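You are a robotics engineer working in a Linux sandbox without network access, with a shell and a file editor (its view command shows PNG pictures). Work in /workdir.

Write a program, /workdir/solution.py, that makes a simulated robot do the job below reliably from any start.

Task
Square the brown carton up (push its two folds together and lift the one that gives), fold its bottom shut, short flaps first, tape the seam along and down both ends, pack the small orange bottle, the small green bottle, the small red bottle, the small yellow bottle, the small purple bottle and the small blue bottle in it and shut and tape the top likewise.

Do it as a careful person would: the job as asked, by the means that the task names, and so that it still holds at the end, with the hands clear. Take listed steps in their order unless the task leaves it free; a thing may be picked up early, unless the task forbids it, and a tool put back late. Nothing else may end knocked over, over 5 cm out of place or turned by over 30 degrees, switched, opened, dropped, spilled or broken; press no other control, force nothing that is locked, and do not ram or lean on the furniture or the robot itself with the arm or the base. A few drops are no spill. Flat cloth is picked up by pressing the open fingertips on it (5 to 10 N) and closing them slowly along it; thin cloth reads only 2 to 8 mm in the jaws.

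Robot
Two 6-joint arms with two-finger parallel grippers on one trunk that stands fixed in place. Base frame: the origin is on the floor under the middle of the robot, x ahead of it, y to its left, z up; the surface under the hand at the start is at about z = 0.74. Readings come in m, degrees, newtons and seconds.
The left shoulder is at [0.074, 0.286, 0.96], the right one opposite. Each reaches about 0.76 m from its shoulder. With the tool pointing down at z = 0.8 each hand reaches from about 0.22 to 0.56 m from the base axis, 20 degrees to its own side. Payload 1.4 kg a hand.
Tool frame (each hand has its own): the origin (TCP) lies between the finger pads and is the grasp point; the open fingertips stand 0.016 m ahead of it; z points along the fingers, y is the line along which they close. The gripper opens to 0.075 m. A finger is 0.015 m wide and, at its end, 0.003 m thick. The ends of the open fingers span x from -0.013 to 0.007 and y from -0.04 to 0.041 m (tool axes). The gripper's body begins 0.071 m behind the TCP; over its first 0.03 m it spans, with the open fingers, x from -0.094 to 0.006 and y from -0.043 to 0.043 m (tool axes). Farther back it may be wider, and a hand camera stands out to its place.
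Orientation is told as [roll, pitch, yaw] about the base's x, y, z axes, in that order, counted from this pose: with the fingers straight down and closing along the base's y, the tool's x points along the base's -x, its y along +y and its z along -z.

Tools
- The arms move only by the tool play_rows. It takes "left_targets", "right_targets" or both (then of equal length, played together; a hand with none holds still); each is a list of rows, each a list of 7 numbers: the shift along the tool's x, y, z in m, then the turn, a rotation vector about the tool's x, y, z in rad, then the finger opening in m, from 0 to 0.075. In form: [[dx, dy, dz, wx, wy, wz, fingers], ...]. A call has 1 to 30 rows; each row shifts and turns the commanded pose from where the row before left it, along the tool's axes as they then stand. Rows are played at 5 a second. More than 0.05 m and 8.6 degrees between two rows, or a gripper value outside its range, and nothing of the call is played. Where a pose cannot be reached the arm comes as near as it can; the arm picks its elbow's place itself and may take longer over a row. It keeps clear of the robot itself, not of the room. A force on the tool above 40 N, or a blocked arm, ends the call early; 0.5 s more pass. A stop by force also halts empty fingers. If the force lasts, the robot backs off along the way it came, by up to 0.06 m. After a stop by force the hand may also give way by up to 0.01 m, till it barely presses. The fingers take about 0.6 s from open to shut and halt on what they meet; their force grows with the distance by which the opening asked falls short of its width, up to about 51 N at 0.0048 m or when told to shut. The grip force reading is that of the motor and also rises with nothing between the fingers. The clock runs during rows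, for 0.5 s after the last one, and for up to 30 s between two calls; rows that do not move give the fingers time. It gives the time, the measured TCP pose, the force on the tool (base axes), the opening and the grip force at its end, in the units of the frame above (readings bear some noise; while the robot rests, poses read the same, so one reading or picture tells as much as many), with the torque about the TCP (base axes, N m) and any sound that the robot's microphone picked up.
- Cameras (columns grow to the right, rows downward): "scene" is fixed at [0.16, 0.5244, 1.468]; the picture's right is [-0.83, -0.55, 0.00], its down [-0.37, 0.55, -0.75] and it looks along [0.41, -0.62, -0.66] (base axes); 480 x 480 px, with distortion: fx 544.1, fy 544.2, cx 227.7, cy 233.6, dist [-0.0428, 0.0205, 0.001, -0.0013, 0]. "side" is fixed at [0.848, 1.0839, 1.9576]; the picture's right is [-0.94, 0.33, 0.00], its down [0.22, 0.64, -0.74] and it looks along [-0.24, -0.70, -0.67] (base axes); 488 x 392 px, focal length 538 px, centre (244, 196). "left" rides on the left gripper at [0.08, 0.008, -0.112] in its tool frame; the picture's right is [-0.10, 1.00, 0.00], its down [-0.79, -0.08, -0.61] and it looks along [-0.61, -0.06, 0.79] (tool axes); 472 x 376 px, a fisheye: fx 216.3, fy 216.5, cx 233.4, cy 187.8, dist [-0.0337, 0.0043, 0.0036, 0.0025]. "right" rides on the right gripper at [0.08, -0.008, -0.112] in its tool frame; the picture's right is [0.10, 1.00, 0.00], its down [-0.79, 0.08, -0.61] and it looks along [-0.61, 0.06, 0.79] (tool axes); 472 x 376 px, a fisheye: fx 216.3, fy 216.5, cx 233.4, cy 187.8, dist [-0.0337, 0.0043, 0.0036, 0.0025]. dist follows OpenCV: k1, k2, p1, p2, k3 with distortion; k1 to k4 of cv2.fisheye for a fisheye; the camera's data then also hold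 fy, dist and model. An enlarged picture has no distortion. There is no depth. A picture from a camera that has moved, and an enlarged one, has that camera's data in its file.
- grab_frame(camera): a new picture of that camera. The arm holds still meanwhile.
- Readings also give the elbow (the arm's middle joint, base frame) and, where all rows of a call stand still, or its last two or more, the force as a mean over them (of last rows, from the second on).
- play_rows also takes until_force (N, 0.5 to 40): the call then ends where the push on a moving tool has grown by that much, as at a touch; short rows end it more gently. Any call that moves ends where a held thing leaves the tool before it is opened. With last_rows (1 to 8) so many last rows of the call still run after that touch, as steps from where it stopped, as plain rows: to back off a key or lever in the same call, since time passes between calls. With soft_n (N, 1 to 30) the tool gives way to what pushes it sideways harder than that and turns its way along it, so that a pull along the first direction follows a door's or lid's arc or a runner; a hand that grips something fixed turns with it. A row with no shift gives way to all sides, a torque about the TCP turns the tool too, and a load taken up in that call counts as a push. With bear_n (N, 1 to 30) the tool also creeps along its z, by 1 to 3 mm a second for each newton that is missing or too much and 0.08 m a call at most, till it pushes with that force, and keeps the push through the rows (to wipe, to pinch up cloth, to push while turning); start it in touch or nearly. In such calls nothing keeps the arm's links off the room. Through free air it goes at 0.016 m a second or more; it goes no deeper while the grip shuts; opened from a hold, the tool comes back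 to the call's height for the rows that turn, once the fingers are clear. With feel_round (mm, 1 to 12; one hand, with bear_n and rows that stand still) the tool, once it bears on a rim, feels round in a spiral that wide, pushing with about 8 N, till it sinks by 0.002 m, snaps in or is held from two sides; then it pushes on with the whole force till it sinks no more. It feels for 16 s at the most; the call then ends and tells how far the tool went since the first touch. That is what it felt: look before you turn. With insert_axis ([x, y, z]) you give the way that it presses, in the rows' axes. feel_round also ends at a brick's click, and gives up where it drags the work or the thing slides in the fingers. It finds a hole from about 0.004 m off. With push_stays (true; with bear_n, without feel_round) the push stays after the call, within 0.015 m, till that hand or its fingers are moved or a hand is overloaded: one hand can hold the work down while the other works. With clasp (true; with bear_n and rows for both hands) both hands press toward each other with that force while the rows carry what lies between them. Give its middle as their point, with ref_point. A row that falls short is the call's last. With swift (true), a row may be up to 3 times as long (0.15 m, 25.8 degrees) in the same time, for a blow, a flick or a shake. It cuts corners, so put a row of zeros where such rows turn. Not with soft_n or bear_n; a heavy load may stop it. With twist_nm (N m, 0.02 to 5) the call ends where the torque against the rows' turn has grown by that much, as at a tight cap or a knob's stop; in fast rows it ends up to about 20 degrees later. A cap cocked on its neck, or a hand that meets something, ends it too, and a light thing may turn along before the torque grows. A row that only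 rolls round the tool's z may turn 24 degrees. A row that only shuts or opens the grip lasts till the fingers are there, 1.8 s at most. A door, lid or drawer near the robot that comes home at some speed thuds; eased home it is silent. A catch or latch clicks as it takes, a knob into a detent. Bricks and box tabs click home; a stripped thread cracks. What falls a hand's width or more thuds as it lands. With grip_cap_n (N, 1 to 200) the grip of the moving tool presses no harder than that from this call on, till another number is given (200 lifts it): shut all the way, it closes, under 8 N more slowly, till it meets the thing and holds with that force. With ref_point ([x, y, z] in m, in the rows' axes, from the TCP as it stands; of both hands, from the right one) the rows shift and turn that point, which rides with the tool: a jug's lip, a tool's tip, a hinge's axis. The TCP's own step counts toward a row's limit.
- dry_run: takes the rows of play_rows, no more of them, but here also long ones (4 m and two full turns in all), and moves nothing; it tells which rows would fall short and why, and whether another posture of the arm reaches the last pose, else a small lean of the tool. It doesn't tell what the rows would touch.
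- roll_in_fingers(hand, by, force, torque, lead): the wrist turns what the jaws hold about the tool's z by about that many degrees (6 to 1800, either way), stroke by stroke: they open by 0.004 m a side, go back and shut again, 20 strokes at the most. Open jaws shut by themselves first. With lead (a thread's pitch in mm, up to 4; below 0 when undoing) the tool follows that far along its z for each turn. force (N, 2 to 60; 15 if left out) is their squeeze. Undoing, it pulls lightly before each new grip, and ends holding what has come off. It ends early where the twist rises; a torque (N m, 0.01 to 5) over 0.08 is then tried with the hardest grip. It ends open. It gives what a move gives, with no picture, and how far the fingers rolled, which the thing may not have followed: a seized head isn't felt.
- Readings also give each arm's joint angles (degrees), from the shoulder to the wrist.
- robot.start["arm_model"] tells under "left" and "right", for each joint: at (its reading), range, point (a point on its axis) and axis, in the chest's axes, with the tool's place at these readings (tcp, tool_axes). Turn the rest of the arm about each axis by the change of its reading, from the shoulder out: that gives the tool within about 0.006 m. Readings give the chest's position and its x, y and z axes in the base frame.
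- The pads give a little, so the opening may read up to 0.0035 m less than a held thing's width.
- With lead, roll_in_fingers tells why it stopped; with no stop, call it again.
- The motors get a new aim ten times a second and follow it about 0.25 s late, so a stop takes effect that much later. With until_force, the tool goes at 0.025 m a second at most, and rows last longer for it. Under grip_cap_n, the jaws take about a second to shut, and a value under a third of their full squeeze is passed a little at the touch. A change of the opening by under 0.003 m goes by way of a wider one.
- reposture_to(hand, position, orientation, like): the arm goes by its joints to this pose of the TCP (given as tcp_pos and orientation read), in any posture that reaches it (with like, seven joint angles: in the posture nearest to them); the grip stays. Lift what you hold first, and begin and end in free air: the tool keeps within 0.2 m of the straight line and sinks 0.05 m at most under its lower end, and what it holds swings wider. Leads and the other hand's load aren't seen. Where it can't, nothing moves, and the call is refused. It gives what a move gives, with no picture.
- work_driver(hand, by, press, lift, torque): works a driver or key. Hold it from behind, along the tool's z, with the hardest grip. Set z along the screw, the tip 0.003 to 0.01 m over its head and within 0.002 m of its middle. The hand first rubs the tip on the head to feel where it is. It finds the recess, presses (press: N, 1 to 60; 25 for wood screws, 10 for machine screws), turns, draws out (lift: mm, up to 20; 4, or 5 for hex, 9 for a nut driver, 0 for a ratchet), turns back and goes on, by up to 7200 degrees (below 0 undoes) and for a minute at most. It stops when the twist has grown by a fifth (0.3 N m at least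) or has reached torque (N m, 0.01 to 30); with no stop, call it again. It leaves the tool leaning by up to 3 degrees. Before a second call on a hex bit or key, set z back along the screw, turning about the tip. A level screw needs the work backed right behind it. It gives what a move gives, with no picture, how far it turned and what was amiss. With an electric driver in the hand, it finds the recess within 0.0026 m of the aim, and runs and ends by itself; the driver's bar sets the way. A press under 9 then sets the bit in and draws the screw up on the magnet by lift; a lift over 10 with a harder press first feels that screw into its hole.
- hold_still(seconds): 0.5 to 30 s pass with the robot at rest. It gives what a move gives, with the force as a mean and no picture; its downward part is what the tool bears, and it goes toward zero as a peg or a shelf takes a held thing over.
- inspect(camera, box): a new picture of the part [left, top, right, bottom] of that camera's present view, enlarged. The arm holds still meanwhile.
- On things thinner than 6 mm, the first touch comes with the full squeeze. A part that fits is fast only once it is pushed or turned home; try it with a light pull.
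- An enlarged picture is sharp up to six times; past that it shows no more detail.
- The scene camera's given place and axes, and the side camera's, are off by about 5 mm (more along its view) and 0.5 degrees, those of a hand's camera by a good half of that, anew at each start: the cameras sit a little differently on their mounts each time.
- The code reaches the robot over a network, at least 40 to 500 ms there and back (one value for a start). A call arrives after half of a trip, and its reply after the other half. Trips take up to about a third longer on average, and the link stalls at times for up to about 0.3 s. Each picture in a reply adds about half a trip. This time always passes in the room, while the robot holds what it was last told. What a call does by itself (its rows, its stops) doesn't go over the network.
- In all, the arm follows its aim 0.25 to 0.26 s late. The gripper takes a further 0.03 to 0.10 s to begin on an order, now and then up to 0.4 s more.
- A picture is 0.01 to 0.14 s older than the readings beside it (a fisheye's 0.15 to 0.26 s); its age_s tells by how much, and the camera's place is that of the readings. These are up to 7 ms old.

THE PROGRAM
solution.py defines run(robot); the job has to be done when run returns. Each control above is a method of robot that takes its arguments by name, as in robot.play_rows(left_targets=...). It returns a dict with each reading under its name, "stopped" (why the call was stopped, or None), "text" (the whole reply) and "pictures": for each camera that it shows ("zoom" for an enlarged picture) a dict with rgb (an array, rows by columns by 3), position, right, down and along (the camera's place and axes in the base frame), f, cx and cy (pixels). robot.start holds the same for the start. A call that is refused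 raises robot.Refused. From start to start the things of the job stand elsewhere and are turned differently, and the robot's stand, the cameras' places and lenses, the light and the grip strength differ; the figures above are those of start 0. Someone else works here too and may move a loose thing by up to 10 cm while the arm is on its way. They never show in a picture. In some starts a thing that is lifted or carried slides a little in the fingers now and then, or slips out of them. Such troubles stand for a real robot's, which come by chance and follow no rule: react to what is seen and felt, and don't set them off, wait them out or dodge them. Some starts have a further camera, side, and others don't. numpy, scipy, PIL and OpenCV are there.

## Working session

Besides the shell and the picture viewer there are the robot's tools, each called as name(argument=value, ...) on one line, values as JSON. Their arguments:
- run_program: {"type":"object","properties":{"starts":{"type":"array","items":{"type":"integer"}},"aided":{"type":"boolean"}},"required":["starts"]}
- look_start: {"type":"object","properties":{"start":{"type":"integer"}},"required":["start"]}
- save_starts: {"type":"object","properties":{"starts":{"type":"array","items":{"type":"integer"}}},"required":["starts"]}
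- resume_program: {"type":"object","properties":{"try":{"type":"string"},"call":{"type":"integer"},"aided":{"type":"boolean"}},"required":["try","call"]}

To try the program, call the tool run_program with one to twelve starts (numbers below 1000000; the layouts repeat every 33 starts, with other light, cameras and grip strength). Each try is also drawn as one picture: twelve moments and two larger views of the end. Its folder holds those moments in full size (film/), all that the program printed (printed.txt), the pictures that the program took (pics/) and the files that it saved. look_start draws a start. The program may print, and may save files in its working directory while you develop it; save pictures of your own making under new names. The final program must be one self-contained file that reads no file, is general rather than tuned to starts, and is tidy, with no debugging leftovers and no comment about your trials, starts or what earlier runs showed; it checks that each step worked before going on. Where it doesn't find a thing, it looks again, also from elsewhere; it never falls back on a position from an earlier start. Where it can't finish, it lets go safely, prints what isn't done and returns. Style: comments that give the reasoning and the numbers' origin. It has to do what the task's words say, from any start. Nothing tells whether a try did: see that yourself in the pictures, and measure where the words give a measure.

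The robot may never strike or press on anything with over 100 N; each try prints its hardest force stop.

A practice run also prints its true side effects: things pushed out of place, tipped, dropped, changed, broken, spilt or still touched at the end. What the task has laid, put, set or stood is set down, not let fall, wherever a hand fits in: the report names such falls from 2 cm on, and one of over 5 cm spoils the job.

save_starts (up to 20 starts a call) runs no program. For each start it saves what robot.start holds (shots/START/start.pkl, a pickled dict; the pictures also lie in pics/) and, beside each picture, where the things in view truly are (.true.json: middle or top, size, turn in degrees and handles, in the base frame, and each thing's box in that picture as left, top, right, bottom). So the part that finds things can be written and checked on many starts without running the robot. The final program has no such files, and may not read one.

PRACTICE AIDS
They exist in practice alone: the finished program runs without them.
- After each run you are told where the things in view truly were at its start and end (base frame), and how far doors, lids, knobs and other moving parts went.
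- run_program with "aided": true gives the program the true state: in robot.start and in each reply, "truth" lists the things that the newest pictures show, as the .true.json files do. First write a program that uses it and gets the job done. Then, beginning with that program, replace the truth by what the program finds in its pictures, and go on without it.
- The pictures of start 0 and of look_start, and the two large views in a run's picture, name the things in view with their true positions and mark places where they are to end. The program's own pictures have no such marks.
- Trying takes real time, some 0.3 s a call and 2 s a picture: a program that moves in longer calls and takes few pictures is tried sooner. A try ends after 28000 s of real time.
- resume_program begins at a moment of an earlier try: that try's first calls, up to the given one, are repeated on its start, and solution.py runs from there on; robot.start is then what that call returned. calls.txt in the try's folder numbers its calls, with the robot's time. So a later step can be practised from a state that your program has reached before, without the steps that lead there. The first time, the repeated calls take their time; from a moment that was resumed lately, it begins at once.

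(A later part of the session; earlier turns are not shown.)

```bash
cd /workdir; ls; wc -l src/*.py
```

```text
__pycache__
pics
runs
shots
solution.py
src
src_053
start0
tools
v
   491 src/base.py
   108 src/dbg.py
    13 src/devrun.py
    37 src/gun.py
   457 src/job1.py
   554 src/job2.py
   339 src/see.py
  1999 total
```

```bash
cd /workdir; cat src/base.py
```

```text
import re

import cv2
import numpy as np
from scipy.optimize import linear_sum_assignment
from scipy.spatial.transform import Rotation

TABLE = 0.74
HANDS = ("left", "right")
SIDE = {"left": 1.0, "right": -1.0}
OPEN = 0.075
X, Y, Z = np.eye(3)
DOWN = np.diag([-1.0, 1.0, -1.0])


def vec(*a):
    return np.array(a, float)


def unit(v):
    v = np.asarray(v, float)
    return v / np.linalg.norm(v)


def rot(axis, deg):
    return Rotation.from_rotvec(unit(axis) * np.radians(deg)).as_matrix()


def pose(p, R=None):
    T = np.eye(4)
    T[:3, 3] = p
    if R is not None:
        T[:3, :3] = R
    return T


def inv(T):
    return pose(-T[:3, :3].T @ T[:3, 3], T[:3, :3].T)


def apply(T, P):
    return np.asarray(P, float) @ T[:3, :3].T + T[:3, 3]


def shifted(T, d):
    return pose(T[:3, 3] + d, T[:3, :3])


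def turned(T, point, axis, deg):
    R = rot(axis, deg)
    return pose(point + R @ (T[:3, 3] - point), R @ T[:3, :3])


def axes(z, x=None, y=None):
    z = unit(z)
    if y is None:
        y = unit(np.cross(z, x))
        return np.column_stack([np.cross(y, z), y, z])
    x = unit(np.cross(y, z))
    return np.column_stack([x, np.cross(z, x), z])


def rotvec(R):
    return Rotation.from_matrix(R).as_rotvec()


def blend(A, B, s):
    w = rotvec(A[:3, :3].T @ B[:3, :3])
    return pose((1 - s) * A[:3, 3] + s * B[:3, 3], A[:3, :3] @ Rotation.from_rotvec(s * w).as_matrix())


def gap(A, B):
    return np.linalg.norm(A[:3, 3] - B[:3, 3]), np.degrees(np.linalg.norm(rotvec(A[:3, :3].T @ B[:3, :3])))


def wrap(deg):
    return (deg + 180.0) % 360.0 - 180.0


def level(v):
    return v * vec(1, 1, 0)


def yaw_of(T):
    return atan2d(T[1, 0], T[0, 0])


def cosd(a):
    return np.cos(np.radians(a))


def sind(a):
    return np.sin(np.radians(a))


def atan2d(a, b):
    return np.degrees(np.arctan2(a, b))


# Arm lengths, from the joint points in robot.start["arm_model"].
UPPER, FORE, WRIST, FORE_BEND = 0.264, 0.2523, 0.074, 13.76
WRIST_TO_TCP = vec(0.044, 0.0, 0.1665)
LIMITS = np.array([[-148, 173], [-88, 118], [16, 175], [-88, 88], [2, 178], [-118, 118]], float)
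TIP = vec(0.0, 0.0, 0.016)


def ik(hand, T):
    s = SIDE[hand]
    R = T[:3, :3]
    w = T[:3, 3] - R @ WRIST_TO_TCP - vec(0.06, 0.3 * s, 0.96)
    az = atan2d(w[1], w[0])
    out, nrm = vec(cosd(az), sind(az), 0), vec(-sind(az), cosd(az), 0)
    z = R[:, 2]
    elev = atan2d(z[2], z @ out)
    if elev > 90:
        elev -= 360
    side = np.degrees(np.arcsin(np.clip(z @ nrm, -1, 1)))
    r, h = w @ out - 0.02 - WRIST * cosd(elev), w[2] - WRIST * sind(elev)
    c = (r * r + h * h - UPPER ** 2 - FORE ** 2) / (2 * UPPER * FORE)
    bend = np.degrees(np.arccos(np.clip(c, -1, 1)))
    up = atan2d(h, r) + atan2d(FORE * sind(bend), UPPER + FORE * cosd(bend))
    j2, j3 = 90 - up, bend + FORE_BEND
    x0 = sind(elev) * out - cosd(elev) * Z
    roll = atan2d(np.cross(x0, R[:, 0]) @ z, x0 @ R[:, 0])
    return vec(-s * az, j2, j3 - 300 * max(c - 1, 0), 90 - j2 - j3 - elev, 90 + s * side, -s * roll)


def fk(hand, q, points=False):
    s = SIDE[hand]
    az = -s * q[0]
    out, nrm = vec(cosd(az), sind(az), 0), vec(-sind(az), cosd(az), 0)
    def way(e):
        return cosd(e) * out + sind(e) * Z
    elev = 90 - q[1] - q[2] - q[3]
    sh = vec(0.06, 0.3 * s, 0.96) + 0.02 * out
    el = sh + UPPER * way(90 - q[1])
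    wr = el + FORE * way(90 + FORE_BEND - q[1] - q[2])
    w = wr + WRIST * way(elev)
    side = s * (q[4] - 90)
    z = cosd(side) * way(elev) + sind(side) * nrm
    x0 = way(elev - 90)
    x = cosd(q[5]) * x0 - s * sind(q[5]) * np.cross(z, x0)
    R = np.column_stack([x, np.cross(z, x), z])
    T = pose(w + R @ WRIST_TO_TCP, R)
    return (T, np.array([sh, el, wr, w])) if points else T


def margin(hand, T):
    """How many degrees the joints are from their limits. A wrist near the shoulder's axis counts as a limit too."""
    q, aside = ik(hand, T), np.hypot(*(apply(T, -WRIST_TO_TCP)[:2] - (0.06, 0.3 * SIDE[hand])))
    bend = q[2] - LIMITS[2, 0]
    return min((q - LIMITS[:, 0]).min(), (LIMITS[:, 1] - q).min(), 400 * (aside - 0.12), max(bend, 0) ** 2 / 45)


# A finger as balls (x, z, radius): its straight front edge, and its back, which stops a flap along a slope of 47 degrees.
FINGER_BALLS = [(0.0, 0.012, 0.004), (-0.002, -0.012, 0.007), (-0.005, -0.036, 0.011), (-0.008, -0.06, 0.014),
                (-0.019, -0.008, 0.007), (-0.033, -0.023, 0.009), (-0.047, -0.038, 0.011), (-0.062, -0.056, 0.013)]


def gripper(hand, opening):
    """Balls (x, y, z, radius) that cover the fingers, their racks, the motor and the camera, in the tool's axes."""
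    balls = [(x, s * (opening / 2 + 0.7 * r), z, r) for x, z, r in FINGER_BALLS for s in (-1, 1)]
    balls += [(x, s * (0.045 - opening / 4), -0.085, 0.016) for x in (-0.01, -0.044, -0.078) for s in (-1, 1)]
    balls += [(-0.044, 0, z, 0.031) for z in (-0.11, -0.14, -0.17)]
    return balls + [(0.02, 0, -0.122, 0.008), (0.05, 0, -0.122, 0.008), (0.08, 0.008 * SIDE[hand], -0.112, 0.018)]


def body(hand, T, opening=0.0, held=()):
    """Balls (centres, radii) that cover the hand and the arm."""
    balls = np.array([*gripper(hand, opening), *held])
    shoulder, elbow, wrist, centre = fk(hand, ik(hand, T), True)[1]
    across = unit(np.cross(shoulder - vec(0.06, 0.3 * SIDE[hand], 0.96), Z))
    knee = elbow + 0.06 * rot(across, 90 - FORE_BEND) @ unit(wrist - elbow)
    motor = centre + 0.066 * np.cross(across, unit(centre - wrist))
    arm = np.vstack([np.linspace(wrist, motor, 3)[1:], np.linspace(wrist, knee, 6), np.linspace(elbow, shoulder, 5)[:3]])
    return np.vstack([apply(T, balls[:, :3]), arm]), np.r_[balls[:, 3], 0.036, 0.036, np.linspace(0.036, 0.07, 6), np.full(3, 0.06)]


def tool(back, left, yaw):
    """The tool's axes when it is turned by yaw and its wrist then leans back (to the robot) and to the left."""
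    return Rotation.from_rotvec(np.radians([-left, -back, 0])).as_matrix() @ rot(Z, yaw) @ DOWN


def bearing(hand, p):
    return atan2d(p[1] - 0.3 * SIDE[hand], p[0] - 0.06)


def reaching(hand, p, lean, turn=0.0):
    """The tool's axes when it leans from p toward its own shoulder, which gives it the longest reach."""
    return rot(Z, bearing(hand, p) + turn) @ tool(lean, 0, 0)


# The table, the plate that the arms stand on, the mast between them, and the side on which the table stands against a wall.
FIXED = [(pose(vec(0.7, 0, TABLE - 0.1)), vec(0.5, 1, 0.1)), (pose(vec(0, 0, 0.88)), vec(0.145, 0.45, 0.03)),
         (pose(vec(0, 0, 1.3)), vec(0.06, 0.06, 0.5)), (pose(vec(0.5, -0.7, 1)), vec(1, 0.2, 1))]


def room(balls, solids):
    """The least distance between balls and boxes (pose, half sizes)."""
    least = 1.0
    for T, half in solids:
        d = np.abs(apply(inv(T), balls[0])) - half
        least = min(least, (np.linalg.norm(np.maximum(d, 0), axis=1) + np.minimum(d.max(1), 0) - balls[1]).min())
    return least


def apart(a, b):
    return (np.linalg.norm(a[0][:, None] - b[0], axis=2) - a[1][:, None] - b[1]).min()


def at(p, R, ref=TIP):
    """The tool pose that has the tool's point ref at p."""
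    return pose(np.asarray(p, float) - R @ ref, R)


def project(cam, P):
    d = np.asarray(P, float) - cam["position"]
    x, y, z = d @ cam["right"], d @ cam["down"], d @ cam["along"]
    if cam.get("model") == "fisheye":
        r = np.maximum(np.hypot(x, y), 1e-9)
        t, k = np.arctan2(r, z), cam["dist"]
        s = t * (1 + k[0] * t ** 2 + k[1] * t ** 4 + k[2] * t ** 6 + k[3] * t ** 8) / r
        a, b = x * s, y * s
    else:
        z = np.maximum(z, 1e-3)
        a, b = x / z, y / z
        if cam.get("model") == "radial":
            k1, k2, p1, p2, k3 = cam["dist"]
            r2 = a * a + b * b
            s = 1 + k1 * r2 + k2 * r2 ** 2 + k3 * r2 ** 3
            a, b = a * s + 2 * p1 * a * b + p2 * (r2 + 2 * a * a), b * s + p1 * (r2 + 2 * b * b) + 2 * p2 * a * b
    return np.stack([cam["f"] * a + cam["cx"], cam.get("fy", cam["f"]) * b + cam["cy"]], -1)


# Joint stiffness (N m / rad) and the lag that friction causes (degrees), from command against reading.
STIFF = vec(80, 80, 80, 10, 10, 10)
LAG = vec(0.37, 1.05, 0.95, 1.15, 0.9, 0.7)
CREEP = vec(6, 10, 8, 3, 4, 2.5)
STRIDE = vec(4.5, 4, 5, 7, 7, 7.5)
NONE = np.zeros(3)


def jacobian(hand, q, ref=TIP):
    T, (shoulder, elbow, wrist, centre) = fk(hand, q, True)
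    s, p = SIDE[hand], apply(T, ref)
    across = vec(sind(s * q[0]), cosd(q[0]), 0)
    turns = np.array([-s * Z, across, across, across, s * np.cross(unit(centre - wrist), across), -s * T[:3, 2]])
    return np.cross(turns, p - np.array([vec(0.06, 0.3 * s, 0), shoulder, elbow, wrist, centre, centre])).T


class Trouble(Exception):
    """A step did not work."""


class Arms:
    def __init__(self, robot):
        self.robot = robot
        self.last = robot.start if "left_tcp_pos" in robot.start else robot.hold_still(seconds=0.5)
        self.cmd, self.goal, self.push, self.lead, self.trim = {}, {}, {}, {}, {}
        self.grip = {h: OPEN if self.width(h) > 0.07 else 0.0 for h in HANDS}
        self.things, self.heard = list, ""
        self.sag = {h: np.zeros(6) for h in HANDS}
        self.off = {h: np.zeros(6) for h in HANDS}
        self.load = {h: (0.0, NONE) for h in HANDS}
        self.point = {h: TIP for h in HANDS}
        self.held = {h: np.zeros((0, 4)) for h in HANDS}
        self.rebase(*HANDS)

    def rebase(self, *hands):
        for h in hands:
            self.cmd[h], self.goal[h] = self.reading(h), self.read(h)
            self.push[h], self.trim[h], self.lead[h] = NONE, NONE, np.zeros(6)

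    def reading(self, hand):
        return pose(self.last[hand + "_tcp_pos"], Rotation.from_euler("xyz", self.last[hand + "_orientation"], degrees=True).as_matrix() @ DOWN)

    def read(self, hand):
        return fk(hand, ik(hand, self.reading(hand)) + self.off[hand])

    def correct(self, hand, off):
        """Takes a new estimate of how far the joints truly are from their readings; the arm stays where it is."""
        self.goal[hand] = fk(hand, ik(hand, self.goal[hand]) + off - self.off[hand])
        self.off[hand] = off

    def tip(self, hand):
        return apply(self.read(hand), self.point[hand])

    def miss(self, hand):
        return apply(self.goal[hand], self.point[hand]) - self.tip(hand)

    def width(self, hand):
        return self.last[hand + "_grip_width"]

    def force(self, hand):
        return np.array(self.last.get(hand + "_mean force", self.last[hand + "_ft_force"]))

    def command(self, hand, T, push, most=17.0):
        q = ik(hand, T)
        step = q - ik(hand, self.goal[hand])
        if np.abs(step).max() > 1e-6:
            self.lead[hand] = np.clip(step / 0.2 * CREEP, -LAG, LAG)
        self.goal[hand], self.push[hand] = T, push
        weight, middle = self.load[hand]
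        torque = jacobian(hand, q, self.point[hand]).T @ push + jacobian(hand, q, middle)[2] * weight
        aim, ahead = ik(hand, shifted(T, self.trim[hand])) - self.off[hand], self.lead[hand] + self.sag[hand] + np.degrees(torque / STIFF)
        # A tool that stays 20 degrees behind its command is taken for blocked.
        twist = gap(fk(hand, aim), fk(hand, aim + ahead))[1]
        self.twist = max(getattr(self, "twist", 0), twist)  # DBG
        return fk(hand, np.clip(aim + ahead * most / max(twist, most), *LIMITS.T))

    def parted(self, aims, least):
        """The aims, moved till they have the least gaps to the other arm and to the robot's body, and the gaps that they have."""
        for _ in range(4):
            balls = {h: body(h, aims.get(h, self.cmd[h]), self.grip[h]) for h in HANDS}
            gaps, moves = np.ones(2), {h: NONE for h in aims}
            for h in aims:
                P, radii = balls[h]
                stand = np.vstack([P.clip(T[:3, 3] - half, T[:3, 3] + half) for T, half in FIXED[1:3]]), 0.0
                for k, (Q, others) in enumerate((balls[HANDS[h == "left"]], stand)):
                    d = np.linalg.norm(P[:, None] - Q, axis=2) - radii[:, None] - others
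                    i, j = np.unravel_index(d.argmin(), d.shape)
                    gaps[k] = min(gaps[k], d[i, j])
                    moves[h] = moves[h] + unit(P[i] - Q[j] + 1e-6) * max(least[k] - d[i, j], 0) / (1 if k else len(aims))
            if (gaps > least - 0.001).all():
                break
            self.parting = np.maximum(getattr(self, "parting", 0), least - gaps)  # DBG
            aims = {h: shifted(T, moves[h]) for h, T in aims.items()}
        return aims, gaps

    def rows(self, steps, least):
        """The rows for as many steps as fit into one call, the commands at their end, the step of each row, and the least gaps."""
        rows, cmd, owners, nearest = {h + "_targets": [] for h in steps[0][0]}, dict(self.cmd), [], 1.0
        for i, (aims, openings) in enumerate(steps):
            aims, gaps = self.parted(aims, least)
            parts = 1 + int(max((gap(cmd[h], aims[h]) / vec(0.049, 8.5)).max() for h in aims))
            if parts + len(owners) > 30:
                break
            owners, nearest = owners + [i] * parts, np.minimum(nearest, gaps)
            for h in aims:
                for T in [blend(cmd[h], aims[h], (k + 1) / parts) for k in range(parts)]:
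                    D, cmd[h] = inv(cmd[h]) @ T, T
                    rows[h + "_targets"].append([float(a) for a in (*D[:3, 3], *rotvec(D[:3, :3]), openings[h])])
        return rows, cmd, owners, nearest

    def eased(self, hand, path):
        """Draws a long last row out, so that the arm does not swing past its end and stick there."""
        before, (T, opening, push) = path[-2][0] if len(path) > 1 else self.goal[hand], path[-1]
        step = np.abs(ik(hand, T) - ik(hand, before)).max()
        shares = (0.5, 0.78, 0.92, 1) if step > 2.5 else (0.55, 0.85, 1) if step > 0.8 else (1,)
        return path[:-1] + [(blend(before, T, s), opening, push) for s in shares]

    def play(self, paths, twist=17.0):
        """paths: {hand: [(pose, opening, push), ...]}, one entry a row."""
        paths, steps, done, least = {h: self.eased(h, p) for h, p in paths.items()}, [], 0, vec(-0.008, 0.002)
        for h, p in paths.items():  # DBG
            T = min((r[0] for r in p), key=lambda T: margin(h, T))  # DBG
            if margin(h, T) < -1: print("   limit", h, ik(h, T).round())  # DBG
        for i in range(max(map(len, paths.values()))):
            row = {h: path[min(i, len(path) - 1)] for h, path in paths.items()}
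            self.grip.update({h: opening for h, (_, opening, _) in row.items()})
            steps.append(({h: self.command(h, T, push, twist) for h, (T, _, push) in row.items()}, dict(self.grip)))
        if self.twist > 17: print('   twist', self.robot.n + 1, round(self.twist)); self.twist = 0  # DBG
        while done < len(steps):
            rows, cmd, owners, nearest = self.rows(steps[done:], least)
            # The robot keeps the commanded poses clear of itself, though a hand that presses never gets to its own.
            answer = self.robot.dry_run(**rows)["text"] if nearest.min() < 0.05 else ""
            met = np.array(["other arm" in answer, "robot's body" in answer]) & (least < 0.05)
            if met.any():
                least = np.where(met, np.maximum(least, nearest) + 0.006, least)
                continue
            if np.any(getattr(self, 'parting', 0)): print('   parted', self.robot.n + 1, np.round(self.parting * 1000), np.round(least * 1000)); self.parting = 0  # DBG
            self.last, self.cmd = self.robot.play_rows(**rows), cmd
            self.heard += "".join(re.findall(r"\brip\b|\bsnap\b", " ".join(re.findall("heard.*", self.last["text"]))))
            stop = self.last["stopped"]
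            if stop or "out of reach" in self.last["text"]: print("!!", self.robot.n, (stop or "")[:120], [l[:6] + l[50:] for l in self.last["text"].split("\n") if "reach" in l], nearest)  # DBG
            if stop:
                # A stop takes the push off both hands. One that presses may be taken for blocked, and then goes on more gently.
                row = re.search(r"row (\d+).*blocked", stop)
                if row and twist > 13 and any(self.push[h].any() for h in paths):
                    self.cmd, done = {h: self.reading(h) for h in HANDS}, done + owners[int(row.group(1)) - 1]
                    later = {h: paths.get(h, [])[done:] or [(self.goal[h], self.grip[h], self.push[h])] for h in HANDS}
                    return self.play({h: [(*p[0][:2], s * p[0][2]) for s in (0.4, 0.7)] + p for h, p in later.items()}, twist - 2)
                self.rebase(*HANDS)
                raise Trouble(stop.split("): ")[-1].split(";")[0])
            if "out of reach" in self.last["text"]:
                pushes = dict(self.push)
                self.rebase(*paths)
                self.cmd.update({h: self.command(h, self.goal[h], pushes[h]) for h in paths})
                raise Trouble("a pose was out of reach")
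            done += owners[-1] + 1

    def path(self, hand, goals=None, grip=None, push=NONE, speed=0.15, spin=40.0):
        T, poses, F = self.goal[hand], [], pose(self.point[hand])
        for G in [T] if goals is None else [goals] if isinstance(goals, np.ndarray) else goals:
            d, a = gap(T, G)
            n = 1 + int(max(d / (0.2 * speed), a / (0.2 * spin), 0 if poses else np.linalg.norm(push - self.push[hand]) / 3))
            poses += [blend(T @ F, G @ F, (i + 1) / n) @ inv(F) for i in range(n)]
            T = G
        pushes = np.linspace(self.push[hand], push, len(poses) + 1)[1:]
        return [(T, self.grip[hand] if grip is None else grip, f) for T, f in zip(poses, pushes)]

    def freedom(self, hand, opening):
        """A function that tells how far a pose is from the things, from the other arm and from the joints' limits."""
        other = HANDS[hand == "left"]
        # A hand that presses is commanded well beyond its true place, and the robot guards the commanded place too.
        arm = [np.concatenate(both) for both in zip(*(body(other, T[other], self.grip[other], self.held[other]) for T in (self.goal, self.cmd)))]
        things = self.things()

        def free(T):
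            balls = body(hand, T, opening, self.held[hand])
            return vec(room(balls, things), room(balls, FIXED), apart(balls, arm) - 0.01, margin(hand, T) / 250)

        return free

    def travel(self, hand, G, grip=None):
        """Goes to G through free air, by a short detour that keeps clear of the things and the other arm."""
        S, self.trim[hand] = self.goal[hand], NONE
        self.grip[hand] = min(self.grip[hand], OPEN if grip is None else grip)
        free = self.freedom(hand, self.grip[hand])
        ends, chance = [(T, free(T) - 0.003) for T in (S, G)], np.random.default_rng(0)
        first, last = ik(hand, S), ik(hand, G)

        def way(via):
            stops = [first, *via, last]
            return [fk(hand, q) for a, b in zip(stops, stops[1:]) for q in np.linspace(a, b, int(1.99 + np.abs((a - b) / STRIDE).max()))[1:]] or [G]

        def cost(via, bound):
            length, lack = np.linalg.norm(np.diff([first, *via, last], axis=0) / STRIDE, axis=1).sum(), 0.0
            for T in sorted(way(via), key=lambda T: chance.random()):
                # Close to the two ends no more room is asked for than they have themselves.
                lack = max(lack, (np.min([f + 0.25 * gap(T, E)[0] for E, f in ends], axis=0).clip(max=0.025) - free(T)).max())
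                if length + 5000 * lack > bound:
                    break
            return length + 5000 * lack, lack, via

        def exits(T):
            ways = [ik(hand, shifted(T, d)) for d in (NONE, -0.06 * T[:3, 2], 0.06 * Z, 0.13 * Z, 0.1 * Z - 0.06 * T[:3, 2])]
            return [(q, q - vec(outward, 0, 0, 0, 0, 0)) for outward in (0, 25, 50) for q in ways]

        best = (1e9,)
        for via in [p + q[::-1] for p in exits(S) for q in exits(G)]:
            best = min(best, cost(np.array(via), best[0]), key=lambda c: c[0])
        for n in range(600):
            if best[1] < n * 1e-5:
                break
            best = min(best, cost(best[2] + chance.normal(size=6) * STRIDE * chance.choice((0.5, 1.5, 4)) * chance.choice(2, (4, 1)), best[0]), key=lambda c: c[0])
        if best[1] > 0.004: print("   tight travel", hand, round(best[1] * 1000), [(f * 1000).round() for _, f in ends])  # DBG
        rows = [(T, self.grip[hand], NONE) for T in way(best[2])]
        self.play({hand: rows if grip is None else self.eased(hand, rows) + [(G, grip, NONE)]})
        self.learn(hand)

    def move(self, hand, goals=None, **how):
        return self.play({hand: self.path(hand, goals, **how)})

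    def both(self, left, right, pushes=(NONE, NONE), grips=(None, None), **how):
        return self.play({h: self.path(h, G, g, f, **how) for h, G, g, f in zip(HANDS, (left, right), grips, pushes)})

    def follow(self, paths, *steered, normal=NONE):
        """Plays the paths, then adds to the steered hands' aim what they have stayed short of it, except along normal."""
        self.play(paths)
        for h in steered:
            trim = self.trim[h] + 0.7 * self.miss(h)
            self.trim[h] = np.clip(trim - (trim @ normal) * normal, -0.025, 0.025)

    def fingers(self, hand, opening):
        self.play({hand: [(self.goal[hand], opening, self.push[hand])]})
        return self.width(hand)

    def ease_off(self, *hands):
        """Takes the push off where the hand is: a fingertip that is lifted while it still sticks drags the carton along."""
        for h in hands:
            self.goal[h], self.trim[h] = shifted(self.goal[h], -self.miss(h)), NONE
        self.play({h: self.path(h) for h in hands})

    def carry(self, hand, balls=np.zeros((0, 4)), point=TIP, weight=0.0, middle=NONE):
        """Notes what the hand holds (nothing, if nothing is given), in the tool's axes."""
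        self.held[hand], self.point[hand], self.load[hand] = balls, point, (weight, middle)

    def learn(self, hand):
        """After a move through free air: what the joints have stayed off their goal is their sag in this posture."""
        e = ik(hand, self.goal[hand]) - ik(hand, self.read(hand))
        self.sag[hand] = np.clip(self.sag[hand] + 0.7 * e, -3, 3)
        return e

    def settle(self, hand, within=0.002):
        for _ in range(3):
            e = self.learn(hand)
            if np.linalg.norm(self.miss(hand)) < within:
                return
            self.lead[hand] = np.where(np.abs(e) > 0.15 * vec(1, 1, 1, 2, 2, 4), np.sign(e) * LAG, 0.5 * self.lead[hand])
            self.fingers(hand, self.grip[hand])
```

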